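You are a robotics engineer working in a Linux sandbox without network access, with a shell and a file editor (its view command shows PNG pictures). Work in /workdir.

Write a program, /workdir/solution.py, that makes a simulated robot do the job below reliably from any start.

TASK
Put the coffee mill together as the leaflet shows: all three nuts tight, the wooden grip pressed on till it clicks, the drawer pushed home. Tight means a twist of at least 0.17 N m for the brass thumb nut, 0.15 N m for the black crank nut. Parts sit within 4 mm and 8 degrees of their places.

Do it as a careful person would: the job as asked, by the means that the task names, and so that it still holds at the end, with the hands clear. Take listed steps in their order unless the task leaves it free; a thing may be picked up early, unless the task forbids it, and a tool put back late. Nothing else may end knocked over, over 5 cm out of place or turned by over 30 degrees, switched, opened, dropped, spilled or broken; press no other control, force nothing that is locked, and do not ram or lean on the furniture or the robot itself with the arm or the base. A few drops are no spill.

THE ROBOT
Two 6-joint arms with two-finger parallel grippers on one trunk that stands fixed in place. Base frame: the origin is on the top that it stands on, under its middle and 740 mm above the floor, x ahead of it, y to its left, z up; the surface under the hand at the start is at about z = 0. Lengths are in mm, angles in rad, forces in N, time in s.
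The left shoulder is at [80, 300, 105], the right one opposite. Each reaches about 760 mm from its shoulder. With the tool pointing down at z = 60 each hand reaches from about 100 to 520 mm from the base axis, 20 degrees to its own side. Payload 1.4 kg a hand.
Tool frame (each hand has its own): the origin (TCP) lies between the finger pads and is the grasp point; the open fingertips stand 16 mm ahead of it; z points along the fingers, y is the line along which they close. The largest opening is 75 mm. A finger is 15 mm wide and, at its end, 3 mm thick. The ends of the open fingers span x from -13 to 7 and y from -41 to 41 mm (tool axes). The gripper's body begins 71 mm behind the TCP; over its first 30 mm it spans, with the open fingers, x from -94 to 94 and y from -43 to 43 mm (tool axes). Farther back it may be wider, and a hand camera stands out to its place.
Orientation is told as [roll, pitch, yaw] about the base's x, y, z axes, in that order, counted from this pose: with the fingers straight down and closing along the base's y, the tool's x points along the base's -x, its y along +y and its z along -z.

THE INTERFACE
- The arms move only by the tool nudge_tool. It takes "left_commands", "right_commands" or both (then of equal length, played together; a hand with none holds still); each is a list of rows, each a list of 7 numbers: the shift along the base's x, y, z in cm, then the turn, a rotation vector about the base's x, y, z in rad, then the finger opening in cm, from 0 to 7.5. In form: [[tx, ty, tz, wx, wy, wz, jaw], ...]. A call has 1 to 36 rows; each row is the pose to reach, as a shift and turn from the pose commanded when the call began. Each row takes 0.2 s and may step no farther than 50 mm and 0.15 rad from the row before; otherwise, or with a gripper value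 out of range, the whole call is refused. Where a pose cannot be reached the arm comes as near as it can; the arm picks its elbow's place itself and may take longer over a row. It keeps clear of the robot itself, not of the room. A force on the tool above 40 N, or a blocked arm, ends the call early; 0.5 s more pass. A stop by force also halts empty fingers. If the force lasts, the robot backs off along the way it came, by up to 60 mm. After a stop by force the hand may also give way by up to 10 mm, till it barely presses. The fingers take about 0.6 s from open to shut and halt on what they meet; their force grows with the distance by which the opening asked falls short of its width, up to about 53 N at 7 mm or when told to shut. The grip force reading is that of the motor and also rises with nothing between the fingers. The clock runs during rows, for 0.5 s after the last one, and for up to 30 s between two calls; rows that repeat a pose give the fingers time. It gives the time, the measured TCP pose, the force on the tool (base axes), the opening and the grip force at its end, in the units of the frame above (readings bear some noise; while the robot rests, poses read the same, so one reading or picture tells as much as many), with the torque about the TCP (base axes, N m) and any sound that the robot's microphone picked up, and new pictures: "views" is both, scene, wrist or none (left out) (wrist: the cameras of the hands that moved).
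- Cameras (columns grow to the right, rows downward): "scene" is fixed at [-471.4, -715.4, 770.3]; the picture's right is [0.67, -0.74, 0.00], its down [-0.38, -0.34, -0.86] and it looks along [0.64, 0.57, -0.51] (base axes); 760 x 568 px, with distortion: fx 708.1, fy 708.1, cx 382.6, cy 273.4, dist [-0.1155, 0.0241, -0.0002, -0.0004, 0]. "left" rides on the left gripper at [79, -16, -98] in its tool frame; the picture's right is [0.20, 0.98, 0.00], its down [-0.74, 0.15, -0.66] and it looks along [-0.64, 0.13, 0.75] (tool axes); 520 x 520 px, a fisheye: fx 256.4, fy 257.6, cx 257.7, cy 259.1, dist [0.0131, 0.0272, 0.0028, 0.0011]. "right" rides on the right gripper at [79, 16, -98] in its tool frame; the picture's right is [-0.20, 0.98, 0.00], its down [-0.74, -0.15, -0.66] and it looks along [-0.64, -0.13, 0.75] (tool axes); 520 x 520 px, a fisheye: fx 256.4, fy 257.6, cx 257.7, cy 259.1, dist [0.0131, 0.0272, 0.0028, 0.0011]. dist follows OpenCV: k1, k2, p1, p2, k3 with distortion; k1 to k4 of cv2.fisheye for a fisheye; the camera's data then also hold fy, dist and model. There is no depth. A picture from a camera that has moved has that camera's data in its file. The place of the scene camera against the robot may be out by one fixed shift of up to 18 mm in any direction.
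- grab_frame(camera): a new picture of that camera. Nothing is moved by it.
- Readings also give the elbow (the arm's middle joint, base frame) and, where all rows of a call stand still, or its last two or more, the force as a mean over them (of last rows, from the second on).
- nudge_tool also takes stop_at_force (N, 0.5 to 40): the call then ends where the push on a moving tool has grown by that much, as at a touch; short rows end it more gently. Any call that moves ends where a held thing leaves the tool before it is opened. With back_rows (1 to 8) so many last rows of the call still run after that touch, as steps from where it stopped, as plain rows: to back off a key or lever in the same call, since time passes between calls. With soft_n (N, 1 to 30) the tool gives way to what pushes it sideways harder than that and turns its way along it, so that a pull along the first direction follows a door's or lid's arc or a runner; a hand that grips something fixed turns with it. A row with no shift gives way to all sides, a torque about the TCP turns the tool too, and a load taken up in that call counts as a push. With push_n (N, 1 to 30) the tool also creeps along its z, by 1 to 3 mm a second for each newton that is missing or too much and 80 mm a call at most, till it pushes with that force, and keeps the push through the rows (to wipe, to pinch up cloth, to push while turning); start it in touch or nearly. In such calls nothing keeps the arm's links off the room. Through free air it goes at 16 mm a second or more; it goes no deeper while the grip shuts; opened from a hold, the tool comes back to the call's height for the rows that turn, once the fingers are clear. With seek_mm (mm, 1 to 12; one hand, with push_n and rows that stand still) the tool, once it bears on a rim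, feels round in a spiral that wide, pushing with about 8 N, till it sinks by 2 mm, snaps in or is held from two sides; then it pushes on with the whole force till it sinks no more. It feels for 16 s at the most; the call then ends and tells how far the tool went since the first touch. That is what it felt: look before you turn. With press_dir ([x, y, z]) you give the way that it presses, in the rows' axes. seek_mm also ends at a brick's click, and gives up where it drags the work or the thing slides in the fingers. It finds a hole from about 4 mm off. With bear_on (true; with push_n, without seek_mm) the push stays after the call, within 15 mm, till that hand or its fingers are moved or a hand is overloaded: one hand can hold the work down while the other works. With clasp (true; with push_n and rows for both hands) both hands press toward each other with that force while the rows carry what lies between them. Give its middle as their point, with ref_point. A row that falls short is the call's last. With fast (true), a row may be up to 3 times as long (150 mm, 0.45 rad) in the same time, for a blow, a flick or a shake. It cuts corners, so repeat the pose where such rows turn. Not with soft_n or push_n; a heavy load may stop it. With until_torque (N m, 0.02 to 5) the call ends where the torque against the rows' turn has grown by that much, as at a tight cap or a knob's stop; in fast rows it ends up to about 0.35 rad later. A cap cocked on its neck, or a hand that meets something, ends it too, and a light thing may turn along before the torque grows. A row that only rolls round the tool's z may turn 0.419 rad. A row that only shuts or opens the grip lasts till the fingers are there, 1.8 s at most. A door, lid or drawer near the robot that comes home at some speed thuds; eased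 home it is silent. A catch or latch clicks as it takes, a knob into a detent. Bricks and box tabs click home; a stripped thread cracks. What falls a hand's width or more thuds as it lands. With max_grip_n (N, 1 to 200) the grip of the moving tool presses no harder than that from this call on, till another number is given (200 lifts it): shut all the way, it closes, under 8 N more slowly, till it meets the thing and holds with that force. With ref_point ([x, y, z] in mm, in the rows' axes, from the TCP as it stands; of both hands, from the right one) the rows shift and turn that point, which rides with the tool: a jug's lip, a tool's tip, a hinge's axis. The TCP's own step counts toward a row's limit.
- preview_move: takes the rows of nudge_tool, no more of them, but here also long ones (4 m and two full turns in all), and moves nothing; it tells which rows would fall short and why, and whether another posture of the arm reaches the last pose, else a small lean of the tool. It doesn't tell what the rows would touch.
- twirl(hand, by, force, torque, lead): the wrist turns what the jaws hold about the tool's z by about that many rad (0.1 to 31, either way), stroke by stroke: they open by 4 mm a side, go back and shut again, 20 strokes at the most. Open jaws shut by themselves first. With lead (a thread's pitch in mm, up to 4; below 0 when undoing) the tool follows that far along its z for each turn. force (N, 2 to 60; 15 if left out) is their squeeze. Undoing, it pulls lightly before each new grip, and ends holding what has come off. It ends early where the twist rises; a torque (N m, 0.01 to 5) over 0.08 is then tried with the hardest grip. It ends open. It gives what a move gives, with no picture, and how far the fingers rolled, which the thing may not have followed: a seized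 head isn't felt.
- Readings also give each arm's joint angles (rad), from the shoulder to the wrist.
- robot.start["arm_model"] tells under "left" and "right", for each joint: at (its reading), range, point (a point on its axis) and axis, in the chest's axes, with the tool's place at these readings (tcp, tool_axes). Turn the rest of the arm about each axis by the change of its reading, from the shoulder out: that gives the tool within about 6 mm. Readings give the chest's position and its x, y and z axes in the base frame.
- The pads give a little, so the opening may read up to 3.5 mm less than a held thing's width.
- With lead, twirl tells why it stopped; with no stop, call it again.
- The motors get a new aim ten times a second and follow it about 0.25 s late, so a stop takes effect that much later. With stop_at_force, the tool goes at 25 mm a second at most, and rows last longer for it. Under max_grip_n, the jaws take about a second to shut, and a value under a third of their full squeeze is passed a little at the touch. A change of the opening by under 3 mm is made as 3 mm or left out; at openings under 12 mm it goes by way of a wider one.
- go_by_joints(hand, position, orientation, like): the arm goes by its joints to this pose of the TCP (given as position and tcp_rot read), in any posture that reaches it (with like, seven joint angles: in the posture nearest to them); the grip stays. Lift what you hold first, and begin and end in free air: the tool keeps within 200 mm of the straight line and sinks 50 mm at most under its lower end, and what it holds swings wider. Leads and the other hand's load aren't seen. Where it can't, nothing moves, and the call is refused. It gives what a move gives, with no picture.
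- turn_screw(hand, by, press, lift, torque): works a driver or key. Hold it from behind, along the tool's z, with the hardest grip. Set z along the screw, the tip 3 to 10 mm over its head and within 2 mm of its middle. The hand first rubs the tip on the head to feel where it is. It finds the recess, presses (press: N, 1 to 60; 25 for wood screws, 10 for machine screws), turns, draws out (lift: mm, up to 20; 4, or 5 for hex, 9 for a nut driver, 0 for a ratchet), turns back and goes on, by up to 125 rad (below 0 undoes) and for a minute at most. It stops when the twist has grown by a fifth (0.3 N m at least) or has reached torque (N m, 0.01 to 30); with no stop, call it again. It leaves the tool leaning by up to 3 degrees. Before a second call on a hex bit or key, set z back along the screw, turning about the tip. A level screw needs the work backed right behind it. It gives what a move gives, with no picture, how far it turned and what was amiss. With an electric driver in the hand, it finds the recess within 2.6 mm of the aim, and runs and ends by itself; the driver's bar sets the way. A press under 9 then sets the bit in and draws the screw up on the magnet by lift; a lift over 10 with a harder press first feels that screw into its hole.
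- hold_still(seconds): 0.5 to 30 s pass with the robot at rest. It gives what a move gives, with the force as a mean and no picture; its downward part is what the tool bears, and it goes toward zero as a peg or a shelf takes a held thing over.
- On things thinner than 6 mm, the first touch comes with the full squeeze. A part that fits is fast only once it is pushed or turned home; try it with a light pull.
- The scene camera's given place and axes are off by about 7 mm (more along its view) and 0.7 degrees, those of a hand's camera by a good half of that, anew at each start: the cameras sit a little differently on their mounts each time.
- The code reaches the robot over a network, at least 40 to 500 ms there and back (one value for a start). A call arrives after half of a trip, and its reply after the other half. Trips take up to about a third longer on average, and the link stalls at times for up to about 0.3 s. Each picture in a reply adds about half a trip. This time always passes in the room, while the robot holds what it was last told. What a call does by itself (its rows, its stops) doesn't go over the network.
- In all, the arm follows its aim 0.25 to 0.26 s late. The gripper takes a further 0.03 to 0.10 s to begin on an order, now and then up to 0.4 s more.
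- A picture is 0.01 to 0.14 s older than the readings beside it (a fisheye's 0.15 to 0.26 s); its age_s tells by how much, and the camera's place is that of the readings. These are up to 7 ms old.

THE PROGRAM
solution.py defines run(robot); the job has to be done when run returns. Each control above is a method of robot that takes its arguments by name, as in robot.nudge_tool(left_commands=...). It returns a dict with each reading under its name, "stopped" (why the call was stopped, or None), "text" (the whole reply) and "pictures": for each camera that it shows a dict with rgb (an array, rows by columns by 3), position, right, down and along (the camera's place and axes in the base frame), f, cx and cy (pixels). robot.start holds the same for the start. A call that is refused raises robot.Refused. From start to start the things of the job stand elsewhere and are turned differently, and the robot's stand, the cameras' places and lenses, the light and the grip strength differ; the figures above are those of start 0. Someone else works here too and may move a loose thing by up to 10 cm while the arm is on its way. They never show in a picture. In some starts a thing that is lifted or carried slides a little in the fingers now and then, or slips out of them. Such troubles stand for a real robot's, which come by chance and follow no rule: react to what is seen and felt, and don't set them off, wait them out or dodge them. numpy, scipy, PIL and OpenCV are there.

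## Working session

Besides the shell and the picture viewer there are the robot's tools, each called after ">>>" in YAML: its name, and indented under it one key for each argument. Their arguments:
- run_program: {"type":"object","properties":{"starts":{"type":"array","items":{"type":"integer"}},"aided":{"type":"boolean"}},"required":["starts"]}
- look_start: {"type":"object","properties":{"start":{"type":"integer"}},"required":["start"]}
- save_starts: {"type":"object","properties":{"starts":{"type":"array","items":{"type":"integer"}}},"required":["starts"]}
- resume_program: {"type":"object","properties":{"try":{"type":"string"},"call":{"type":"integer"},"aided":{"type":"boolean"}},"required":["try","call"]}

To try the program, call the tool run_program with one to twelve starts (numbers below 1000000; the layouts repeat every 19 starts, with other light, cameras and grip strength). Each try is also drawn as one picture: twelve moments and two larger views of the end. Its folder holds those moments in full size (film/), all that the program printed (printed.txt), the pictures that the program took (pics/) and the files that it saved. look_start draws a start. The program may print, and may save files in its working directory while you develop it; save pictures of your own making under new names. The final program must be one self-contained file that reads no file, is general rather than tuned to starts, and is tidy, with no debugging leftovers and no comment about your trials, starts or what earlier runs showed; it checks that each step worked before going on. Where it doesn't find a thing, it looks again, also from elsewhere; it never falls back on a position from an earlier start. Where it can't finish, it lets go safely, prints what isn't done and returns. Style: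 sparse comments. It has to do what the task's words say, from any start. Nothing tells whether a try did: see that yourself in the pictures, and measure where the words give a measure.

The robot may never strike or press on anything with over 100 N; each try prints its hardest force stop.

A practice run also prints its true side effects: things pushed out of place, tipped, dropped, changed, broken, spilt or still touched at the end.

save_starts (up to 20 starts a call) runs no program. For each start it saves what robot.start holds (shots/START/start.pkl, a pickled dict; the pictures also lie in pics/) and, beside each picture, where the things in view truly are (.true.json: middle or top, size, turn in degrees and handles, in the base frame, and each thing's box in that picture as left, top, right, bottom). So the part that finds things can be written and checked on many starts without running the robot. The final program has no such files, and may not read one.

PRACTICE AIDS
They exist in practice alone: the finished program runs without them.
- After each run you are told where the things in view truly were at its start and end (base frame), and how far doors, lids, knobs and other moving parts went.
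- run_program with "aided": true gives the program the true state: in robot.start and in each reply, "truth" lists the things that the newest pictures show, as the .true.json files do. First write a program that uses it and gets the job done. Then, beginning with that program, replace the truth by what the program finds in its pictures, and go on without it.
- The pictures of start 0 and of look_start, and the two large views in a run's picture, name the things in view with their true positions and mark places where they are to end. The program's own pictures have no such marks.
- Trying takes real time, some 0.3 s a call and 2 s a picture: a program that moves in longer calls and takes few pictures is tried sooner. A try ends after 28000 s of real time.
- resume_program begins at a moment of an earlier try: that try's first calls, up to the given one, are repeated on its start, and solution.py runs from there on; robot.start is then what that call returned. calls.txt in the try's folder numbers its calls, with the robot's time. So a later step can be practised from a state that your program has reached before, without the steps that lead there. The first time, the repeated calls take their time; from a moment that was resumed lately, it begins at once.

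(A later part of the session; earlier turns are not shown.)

```bash
cd /workdir; ls; cd dev; ls; wc -l *.py; cat build.py dev.py
```

```text
dev
pics
runs
shots
solution.py
start0
arm.py
ba.py
build.py
calib.py
cam.py
col.pkl
dev.py
ex4.py
fb.py
find.py
finger.pkl
job.py
kin.py
modules.txt
mont.py
objs0.pkl
off.py
old
parts.py
plan.py
plot.py
shp.py
solids.py
survey.py
t1.py
t10.py
t10b.py
t11.py
t2.py
t3.py
t4.py
t5.py
t6.py
t7.py
t8.py
t9.py
tools.py
view.py
wb.py
wb0.pkl
wb1.pkl
wb2.pkl
wb2.py
world.py
x1.py
x2.py
   288 arm.py
    57 ba.py
    11 build.py
   108 calib.py
    37 cam.py
    60 dev.py
    25 ex4.py
    31 fb.py
   204 find.py
   117 job.py
   115 kin.py
    18 mont.py
    38 off.py
   117 parts.py
   118 plan.py
    16 plot.py
    52 shp.py
   147 solids.py
   199 survey.py
    10 t1.py
     6 t10.py
     6 t10b.py
    10 t11.py
    28 t2.py
    52 t3.py
    13 t4.py
    13 t5.py
    20 t6.py
    22 t7.py
     9 t8.py
    22 t9.py
    36 tools.py
   157 view.py
    53 wb.py
    22 wb2.py
    61 world.py
    25 x1.py
    14 x2.py
  2337 total
"""build.py final | dev [state.pkl] [extra.py]"""
import sys,re,os,base64,zlib
D=os.path.dirname(os.path.abspath(__file__)); a=sys.argv[1:]
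parts=[open(f'{D}/{m}.py').read().strip('\n') for m in open(D+'/modules.txt').read().split()]
src='\n\n\n'.join(parts)+'\n'
if a[0]=='final': src=re.sub(r'(?m)^ *#D .*\n','',src)
else:
    st=[x for x in a if x.endswith('.pkl')]; ex=[x for x in a if x.endswith('.py')]
    src=src.replace('#D ','')+'\nSTATE=%r\n'%(base64.b64encode(zlib.compress(open(st[0],'rb').read())) if st else None)+open(D+'/dev.py').read()+''.join('\n'+open(x).read() for x in ex)
    if st: print('resume',st[0].split('/')[-2],int(st[0].split('state_')[1][:4]))
open(D+'/../solution.py','w').write(src); compile(src,'solution.py','exec'); print(len(src.splitlines()),'lines')
import pickle, base64, time, traceback, zlib
np.set_printoptions(precision=2, suppress=True, linewidth=200)
_calls = [0]; _shown = [0]; _log = open('log.txt', 'w'); _truth = {}
def _fmt(a):
    if isinstance(a, list): return '[' + ' '.join(map(_fmt, a)) + ']'
    if isinstance(a, (float, np.floating)): return '%.2f' % a
    if isinstance(a, tuple): return '(' + ' '.join(map(_fmt, a)) + ')'
    if isinstance(a, np.ndarray) and a.shape == (6,) and a.dtype == float and np.abs(a[3:]).max() < 3.2: return '%s%s' % (a[:3], np.degrees(a[3:]).round(1))
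    return str(a)
def note(*a):
    print('[%d]' % _calls[0], *map(_fmt, a), file=_log, flush=True)
_USUAL = {'stopped', 'pictures', 'truth', 'text', 'clock', 'chest position', 'chest axes'} | {a + '_' + b for a in ('left', 'right') for b in ('position', 'tcp_rot', 'contact_force', 'torque', 'finger_gap', 'gripper_force', 'joint angles', 'elbow')}
class Spy:
    def __init__(s, robot): s.robot, s.start, s.Refused = robot, robot.start, robot.Refused; s.f = open('trace.txt', 'w')
    def __getattr__(s, name):
        def call(**kw):
            _calls[0] += 1
            r = getattr(s.robot, name)(**kw)
            side = kw.get('hand') or ('left' if 'left_commands' in kw else 'right')
            rows = kw.get(side + '_commands')
            print(_calls[0], name, side, rows and (len(rows), np.round(rows[-1], 2).tolist()), {k: v for k, v in kw.items() if 'commands' not in k},
                  *(r.get(side + '_' + k) for k in ('position', 'contact_force', 'torque', 'finger_gap')), r.get('stopped'),
                  {k: v for k, v in r.items() if k not in _USUAL and 'mean' not in k and 'joints allow' not in k}, file=s.f, flush=True)
            s.last = r
            return r
        return call
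def show(view, things, tag, centre=None, half=None, size=480):
    Ts = [(SHAPES[kind(n)], inv(view.C) @ T) for n, T in things.items()]
    name = list(things)[-1]
    if centre is None: centre, half = middle(name, things[name]), SHAPES[kind(name)].radius + 22
    c = view.pixels(centre); k = -size / 2 / (half * view.lens.f[0] / np.linalg.norm(centre - view.C[:3, 3]))
    A = np.array([[k, 0, size / 2 - k * c[0]], [0, k, size / 2 - k * c[1]]])
    im = cv2.warpAffine(view.rgb[..., ::-1].astype(np.uint8), A, (size, size), flags=cv2.INTER_CUBIC)
    for s, T in Ts:
        l = view.outline(s, T, Ts)
        for (u, v), kd in zip(l.uv @ A[:, :2].T + A[:, 2], l.kind):
            if 0 <= u < size - 1 and 0 <= v < size - 1: im[int(v):int(v) + 2, int(u):int(u) + 2] = (255, 0, 255) if kd == 2 else (255, 255, 0)
    cv2.imwrite('o%04d_%s_%s.png' % (_calls[0], tag, name), im)
    pickle.dump((view.arm.side, view.q, view.gap, view.C, view.arm.mount, things, view.arm.held), open('o%04d_%s.pkl' % (_calls[0], tag), 'wb'))
def _strip(d, *no): return {k: v for k, v in d.items() if k not in no}
def checkpoint(job, tag):
    state = (_calls[0], _strip(vars(job), 'robot', 'readings', 'arms', 'world'), [_strip(vars(a), 'robot', 'readings') for a in job.arms], job.world and vars(job.world), _strip(job.readings, 'pictures'))
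    open('state_%04d_%s.pkl' % (_calls[0], tag), 'wb').write(pickle.dumps(state)); note('---- checkpoint', tag)
_job = []
def resumed(job):
    _job.append(job)
    job.robot = Spy(job.robot)
    for a in job.arms: a.robot = job.robot
    if STATE:
        _calls[0], own, arms, world, _ = pickle.loads(zlib.decompress(base64.b64decode(STATE)))
        vars(job).update(own); job.world = World(world['boards']); vars(job.world).update(world)
        for a, d in zip(job.arms, arms): vars(a).update(d)
    return job
_run = run
def run(robot):
    try: _run(robot)
    except Exception:
        note(traceback.format_exc()); checkpoint(_job[0], 'crash'); print(''.join(traceback.format_exc().splitlines(True)[-6:]))
def truth(job, word):
    return [(t['centre'], t['foot_top_z'], t['yaw'], t['tilt'], {k: v for k, v in t.items() if k not in ('name', 'centre', 'foot_top_z', 'yaw', 'tilt', 'size', 'box')}) for t in job.robot.last.get('truth', []) if word in t['name']]
```

```bash
cd /workdir/dev; cat kin.py cam.py arm.py
```

```text
import numpy as np
import cv2
from collections import namedtuple
from functools import lru_cache
from scipy.spatial import ConvexHull
from scipy.spatial.transform import Rotation

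UP = np.array([0.0, 0.0, 1.0])
DOWN = np.diag([-1.0, 1.0, -1.0])
WRIST_TO_TCP = np.array([44.0, 0.0, 166.3])
Q_LOW = np.array([-2.5, -1.5, 0.06, -1.53, -1.5, -2.05])
Q_HIGH = np.array([2.5, 2.03, 3.0, 1.53, 1.5, 2.05])


def vec(*a):
    return np.array(a, float)


def unit(v):
    return v / np.linalg.norm(v)


def rot(w):
    return cv2.Rodrigues(np.asarray(w, float))[0]


def rotvec(R):
    return Rotation.from_matrix(R).as_rotvec()


def rx(a):
    c, s = np.cos(a), np.sin(a)
    return np.array([[1, 0, 0], [0, c, -s], [0, s, c]])


def ry(a):
    c, s = np.cos(a), np.sin(a)
    return np.array([[c, 0, s], [0, 1, 0], [-s, 0, c]])


def rz(a):
    c, s = np.cos(a), np.sin(a)
    return np.array([[c, -s, 0], [s, c, 0], [0, 0, 1]])


def wrap(a, period=2 * np.pi):
    return (a + period / 2) % period - period / 2


def pose(R=np.eye(3), p=(0, 0, 0)):
    T = np.eye(4)
    T[:3, :3], T[:3, 3] = R, p
    return T


def inv(T):
    return pose(T[:3, :3].T, -T[:3, :3].T @ T[:3, 3])


def apply(T, pts):
    return np.asarray(pts, float) @ T[:3, :3].T + T[:3, 3]


def heading_of(T):
    return np.arctan2(T[1, 0], T[0, 0])


def shoulder(side):
    return vec(60, 300 if side == 'left' else -300, 105)


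def forward(side, q):
    A = rz(q[0])
    elbow = shoulder(side) + A @ (vec(20, 0, 0) + ry(q[1]) @ vec(0, 0, 264))
    pitch = elbow + A @ ry(q[1] + q[2]) @ vec(-60, 0, 245)
    B = A @ ry(q[1] + q[2] + q[3])
    R = B @ rx(q[4]) @ rz(q[5])
    return pose(R, pitch + 74 * B[:, 2] + R @ WRIST_TO_TCP)


def inverse(side, T):
    R = T[:3, :3]
    w = T[:3, 3] - R @ WRIST_TO_TCP - shoulder(side)
    q1 = np.arctan2(w[1], w[0])
    L = rz(-q1) @ R
    q5 = -np.arcsin(np.clip(L[1, 2], -1, 1))
    s = np.arctan2(L[0, 2], L[2, 2]) % (2 * np.pi)
    q6 = np.arctan2(L[1, 0], L[1, 1])
    r, z = np.hypot(w[0], w[1]) - 20 - 74 * np.sin(s), w[2] - 74 * np.cos(s)
    a, b = 264.0, np.hypot(60, 245)
    c = (r * r + z * z - a * a - b * b) / (2 * a * b)
    if abs(c) > 0.995:
        return None
    bend = np.arccos(c)
    q2 = np.arctan2(r, z) - np.arctan2(b * np.sin(bend), a + b * c)
    q3 = bend + np.arctan2(60, 245)
    return vec(q1, q2, q3, s - q2 - q3, q5, q6)


def margin(q):
    return -9.0 if q is None else min((q - Q_LOW).min(), (Q_HIGH - q).min())


def hand_frame(yaw, tilt=0.0, roll=0.0):
    return rz(yaw) @ ry(-tilt) @ DOWN @ rz(roll)


def read_pose(r, side):
    return pose(Rotation.from_euler('xyz', r[side + '_tcp_rot']).as_matrix() @ DOWN, r[side + '_position'])


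def read_joints(r, side):
    a = r[side + '_joint angles']
    s = -1 if side == 'left' else 1
    return vec(s * a[0], a[1], a[3], a[4], s * (a[5] - np.pi / 2), s * a[6])
class Lens:
    def __init__(self, pic):
        self.f = vec(pic['f'], pic.get('fy', pic['f']))
        self.c = vec(pic['cx'], pic['cy'])
        self.k = np.array(pic.get('dist', np.zeros(5)), float)
        self.fisheye = pic.get('model') == 'fisheye'

    def radius(self, t):
        k, t2 = self.k, t * t
        return t * (1 + t2 * (k[0] + t2 * (k[1] + t2 * (k[2] + t2 * k[3]))))

    def project(self, P):
        P = np.asarray(P, float)
        if self.fisheye:
            r = np.maximum(np.hypot(P[..., 0], P[..., 1]), 1e-9)
            xy = P[..., :2] * (self.radius(np.arctan2(r, P[..., 2])) / r)[..., None]
        else:
            xy = P[..., :2] / np.maximum(P[..., 2:], 1e-3)
            r2 = np.minimum((xy * xy).sum(-1, keepdims=True), 1.5)
            xy = xy * (1 + r2 * (self.k[0] + r2 * self.k[1]))
        return xy * self.f + self.c

    def rays(self, uv):
        xy = (np.asarray(uv, float) - self.c) / self.f
        d = np.maximum(np.hypot(xy[..., 0], xy[..., 1]), 1e-9)
        t = d.copy()
        for _ in range(12):
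            t = t * d / (self.radius(t) if self.fisheye else t * (1 + t * t * (self.k[0] + t * t * self.k[1])))
        if not self.fisheye:
            t = np.arctan(t)
        return np.concatenate([xy * (np.sin(t) / d)[..., None], np.cos(t)[..., None]], -1)


def camera_pose(pic):
    R = np.array([pic['right'], pic['down'], pic['along']], float).T
    u, _, vt = np.linalg.svd(R)
    return pose(u @ vt, pic['position'])
class Trouble(Exception):
    """A step did not go as planned."""


def finger_balls():
    z = vec(16, 11, -12, -54, -71)
    far, inner, outer = vec(-2, -7, -29, -66, -94), vec(0, 0, 1, 3.5, 4), vec(3, 3.5, 7.5, 25, 25)
    balls = []
    for h in (14.3, 9.5, 4, -2, -9, -17, -26, -36, -47, -59, -68):
        x0, y0, y1 = (np.interp(-h, -z, a) for a in (far, inner, outer))
        r = (y1 - y0) / 2
        for x in np.linspace(x0 + r, 7 - r * 0.8, int((7 - x0) / (r + 4)) + 1):
            balls.append((x, y0 + r, h, r))
    return np.array(balls)


FINGER_BALLS = finger_balls()
PALM_BALLS = np.array([(x, y, -84, 16) for x in (-72, -44, -14, -4) for y in (-48, -24, 0, 24, 48)]
                      + [(-44, 0, z, 35) for z in (-110, -140, -170)] + [(-80, 0, -112, 24)])
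JOINT_PLAY = vec(2, 3, 3, 9, 8, 10) / 1000
CALIBRATION_SPREAD = np.r_[0.01, 0.01, [0.045] * 4, 14, 4, 7, [0.008] * 3, 0.003, 0.007, 0.01, 0.015, [1.0] * 3, [0.005] * 3]


def carry(T, balls):
    return np.c_[apply(T, balls[:, :3]), balls[:, 3]]


def skeleton(side, q):
    """Points on the joints' axes and the axes, from the base out."""
    A, foot = rz(q[0]), shoulder(side)
    hub = foot + 20 * A[:, 0]
    elbow = hub + A @ ry(q[1]) @ vec(0, 0, 264)
    pitch = elbow + A @ ry(q[1] + q[2]) @ vec(-60, 0, 245)
    B = A @ ry(q[1] + q[2] + q[3])
    return np.array([foot, hub, elbow, pitch, pitch + 74 * B[:, 2]]), np.array([UP, A[:, 1], A[:, 1], A[:, 1], B[:, 0]])


def weight_torques(side, q):
    points, axes = skeleton(side, q)
    masses = vec(1.3, 1.0, 0.45, 1.1)
    middles = np.vstack([(points[1:4] + points[2:5]) / 2, apply(forward(side, q), (-38, 0, -120))])
    moments = np.cumsum((masses[:, None] * middles)[::-1], 0)[::-1] - np.cumsum(masses[::-1])[::-1, None] * points[1:]
    return 9.81e-3 * (moments[:, 0] * axes[1:, 1] - moments[:, 1] * axes[1:, 0])


def real_pose(side, q, theta, torques=None):
    """Where the tool really is at these readings: joint offsets, base error, sag and tool error."""
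    q = q + theta[:6]
    q[1:5] += theta[12:16] * (weight_torques(side, q - theta[:6]) if torques is None else torques)
    return moved(forward(side, q) @ pose(rot(theta[19:22]), theta[16:19]), theta[6:12], shoulder(side))


def apart(A, B):
    return np.linalg.norm(A[:3, 3] - B[:3, 3]), np.linalg.norm(rotvec(A[:3, :3] @ B[:3, :3].T))


def shifted(T, d):
    return pose(T[:3, :3], T[:3, 3] + d)


def change(A, B):
    return np.r_[B[:3, 3] - A[:3, 3], rotvec(B[:3, :3] @ A[:3, :3].T)]


class Arm:
    """One arm. All moves are made as changes from where the tool is read to be."""

    def __init__(self, robot, side, readings):
        self.robot, self.side, self.readings = robot, side, readings
        self.theta = np.zeros(len(CALIBRATION_SPREAD))
        pictures = readings['pictures']
        #D pictures = pictures if side in pictures else {side: dict(right=(1, 0, 0), down=(0, 1, 0), along=(0, 0, 1), position=(0, 0, 0))}
        self.mount = inv(read_pose(readings, side)) @ camera_pose(pictures[side])
        self.table = np.log([102, 125, 106])
        self.drift, self.lead, self.jaw = np.eye(4), np.zeros(6), 75.0
        self.held, self.grasp = None, np.eye(4)
        self.reply, self.fresh = readings, False
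        eye = self.mount[:3, 3]
        self.palm = np.vstack([PALM_BALLS, [(*(eye + [4, 0, -8]), 22), (45, eye[1] * 0.7, -120, 12), (15, eye[1] * 0.4, -125, 12)]])

    def get(self, name):
        return self.readings[f'{self.side}_{name}']

    @property
    def q(self):
        q = inverse(self.side, read_pose(self.readings, self.side))
        return read_joints(self.readings, self.side) if q is None else q

    @property
    def tool(self):
        return self.real(self.q)

    @property
    def part(self):
        return self.tool @ inv(self.grasp)

    @property
    def gap(self):
        return self.get('finger_gap')

    def real(self, q):
        return self.drift @ real_pose(self.side, q, self.theta)

    def solve(self, T):
        """Joint readings at which the tool really is at T, or None."""
        th = self.theta
        base = self.drift @ moved(np.eye(4), th[6:12], shoulder(self.side))
        q = inverse(self.side, inv(base) @ T @ inv(pose(rot(th[19:22]), th[16:19])))
        if q is None:
            return None
        q = q - th[:6]
        q[1:5] -= th[12:16] * weight_torques(self.side, q)
        return q

    def hand_balls(self, T, gap):
        one = FINGER_BALLS + [0, gap / 2, 0, 0]
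        return carry(T, np.vstack([one, one * [1, -1, 1, 1], self.palm]))

    def link_balls(self, q):
        p = skeleton(self.side, q)[0]
        return np.c_[np.vstack([np.linspace(p[2], p[3], 6), p[4:]]), [52, 42, 36, 34, 36, 42, 42]]

    def body_clearance(self, q, hand, obstacles):
        """How far the links keep from the obstacles, and the hand from its own arm."""
        p = skeleton(self.side, q)[0]
        spine = np.vstack([np.linspace(p[0] - [0, 0, 90], p[0], 4), np.linspace(p[1], p[2], 8)[:-2]])
        own = np.linalg.norm(hand[:, None, :3] - spine, axis=2) - hand[:, 3:] - np.r_[[52] * 5, [40] * 5]
        return min(own.min(), obstacles.clearance(self.link_balls(q)))

    def clearance(self, q, obstacles):
        T = self.real(q)
        hand = self.hand_balls(T, self.gap if self.held else self.jaw)
        if self.held:
            hand = np.vstack([hand, carry(T @ inv(self.grasp), load_balls(kind(self.held)))])
        return min(obstacles.clearance(hand), self.body_clearance(q, hand, obstacles))

    def as_obstacles(self):
        p = skeleton(self.side, self.q)[0]
        hand = [*self.palm[[0, 4, 15, 19]], *self.palm[20:25], (-28, 0, -48, 42), (-8, 0, -15, 26), (0, 0, 4, 16)]
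        balls = np.vstack([np.c_[np.linspace(p[1], p[2], 6), [44] * 6], self.link_balls(self.q), carry(self.tool, np.array(hand))])
        return [post(r, z - r, z + r, x, y) for x, y, z, r in balls] + [post(55, 0, 150, *p[0, :2])]

    def play(self, changes, look=False, **options):
        """Runs changes of the commanded pose as rows. Returns why it stopped early, or None."""
        before, self.fresh = np.zeros(6), False
        for first in range(0, len(changes), 36):
            rows = [[*map(float, (x[:3] - before[:3]) / 10), *map(float, rotvec(rot(x[3:]) @ rot(-before[3:]))), float(self.jaw / 10)]
                    for x in changes[first:first + 36]]
            views = 'wrist' if look and first + 36 >= len(changes) else 'none'
            reply = self.robot.nudge_tool(**{self.side + '_commands': rows}, views=views, **options)
            self.readings.update(reply)
            self.reply = reply
            if reply['stopped'] or any('out of reach' in key for key in reply):
                return reply['stopped'] or 'out of reach'
            before = changes[first + len(rows) - 1]
        self.fresh = look
        return None

    def follow(self, path, look=False, **options):
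        """Runs through joint readings, taking up each joint's play where it turns round."""
        if min(map(margin, path)) < -0.04:
            raise Trouble(f'the {self.side} arm cannot reach there')
        q, lead = self.q, self.lead
        start, changes = forward(self.side, q + lead), []
        for goal in path:
            lead, q = np.clip(lead + 8 * (goal - q), -JOINT_PLAY, JOINT_PLAY), goal
            changes.append(change(start, forward(self.side, q + lead)))
        stop = self.play(changes + changes[-1:] * look, look, **options)
        self.lead = np.zeros(6) if stop else np.clip(lead + q - self.q, -JOINT_PLAY, JOINT_PLAY)
        return stop

    def trace(self, poses, **options):
        return self.follow([self.solve(T) for T in poses], **options)

    def slide(self, T, stride=10.0, **options):
        """Moves straight to T. Returns why it stopped early, or None."""
        start = self.tool
        x = change(start, T)
        n = int(max(np.linalg.norm(x[:3]) / stride, np.linalg.norm(x[3:]) * 120 / min(stride, 14))) + 1
        return self.trace([moved(start, x * k / n) for k in range(1, n + 1)], **options)

    def line(self, T, stride=10.0, **options):
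        stop = self.slide(T, stride, **options)
        if stop:
            raise Trouble(f'the {self.side} hand was stopped: {stop}')

    def settle(self, T, near=0.8, tries=3):
        for _ in range(tries):
            far, angle = apart(self.tool, T)
            if far > near or angle > 0.03:
                self.line(T)

    def swing(self, centre, angle, sink=0.0, step=0.11, **options):
        """Turns the hand about the upright through a point."""
        start, n = self.tool, int(abs(angle) / step) + 1
        return self.trace([moved(start, vec(0, 0, -sink, 0, 0, angle) * k / n, centre) for k in range(1, n + 1)], **options)

    def stay(self, look=False, **options):
        return self.play([np.zeros(6)] * 2, look, **options)

    def set_jaw(self, opening, force=None, look=False):
        self.jaw = opening
        self.stay(look, **({'max_grip_n': force} if force else {}))

    def between(self, q0, q1, stride=35.0, swing=0.115):
        n = 1
        while True:
            path = np.linspace(q0, q1, n + 1)
            poses = [forward(self.side, q) for q in path]
            worst = max(max(d / stride, a / swing) for d, a in map(apart, poses, poses[1:]))
            if worst <= 1:
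                return list(path[1:])
            n = max(n + 1, int(n * worst))

    def route(self, goal, obstacles, room=14.0):
        """Joint waypoints to the goal that keep clear, or None."""
        start = self.q
        ends = [min(room, self.clearance(q, obstacles) - 1.5) for q in (start, goal)]
        places = [self.real(q)[:3, 3] for q in (start, goal)]

        def free(a, b):
            n = int(np.abs(b - a) @ [22, 22, 18, 14, 12, 8]) + 2
            for u in sorted(np.linspace(0, 1, n), key=lambda u: abs(u - 0.5)):
                q = a + (b - a) * u
                p = forward(self.side, q)[:3, 3]
                need = min(room, *(e + max(np.linalg.norm(p - c) - 25, 0) / 6 for e, c in zip(ends, places)))
                if self.clearance(q, obstacles) < need:
                    return False
            return True

        def raised(q, up):
            T = shifted(self.real(q), UP * up)
            for tilt in np.arange(0, 0.9, 0.1):
                high = self.solve(pose(rot(-tilt * rz(q[0])[:, 1]) @ T[:3, :3], T[:3, 3]))
                if margin(high) > 0:
                    return high
            return q

        if free(start, goal):
            return [goal]
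        for up0, up1 in ((40, 40), (90, 40), (40, 90), (90, 90), (150, 60), (60, 150), (150, 150), (220, 220)):
            a, b = raised(start, up0), raised(goal, up1)
            if free(start, a) and free(b, goal) and free(a, b):
                return [a, b, goal]
        random = np.random.default_rng(0)
        trees = [[[start]], [[goal]]]
        for k in range(300):
            mine, other = trees[k % 2], trees[1 - k % 2]
            base = mine[random.integers(len(mine))]
            q = raised(base[-1], random.uniform(0, 90)) + random.normal(size=6) * random.choice([0.03, 0.1, 0.3])
            if margin(q) > 0 and free(base[-1], q):
                mine.append(base + [q])
                near = min(other, key=lambda branch: np.abs(branch[-1] - q).sum())
                if free(q, near[-1]):
                    way = mine[-1] + near[::-1]
                    return (way if k % 2 == 0 else way[::-1])[1:]
        return None

    def travel(self, goal, obstacles, look=False):
        way = self.route(goal, obstacles)
        if way is None:
            raise Trouble(f'there is no free way for the {self.side} arm')
        path = [self.q]
        for q in way:
            path += self.between(path[-1], q)
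        stop = self.follow(path[1:-1] + self.between(path[-2], goal, 12, 0.06), look)
        if stop:
            raise Trouble(f'the {self.side} arm was stopped on its way: {stop}')

    def snap(self):
        if not (self.fresh and self.side in self.readings['pictures']):
            self.stay(look=True)
        self.fresh = False
        return self.view()

    def view(self):
        view = View(self.readings['pictures'][self.side], self.tool @ self.mount)
        view.arm, view.q, view.gap = self, self.q, self.gap
        return view

    def prepare(self, view):
        view.C = self.real(view.q) @ self.mount
        view.mask_hand(self.mount, view.gap)
        self.table = view.balance(self.table)
        return view

    def picture(self):
        return self.prepare(self.snap())
```

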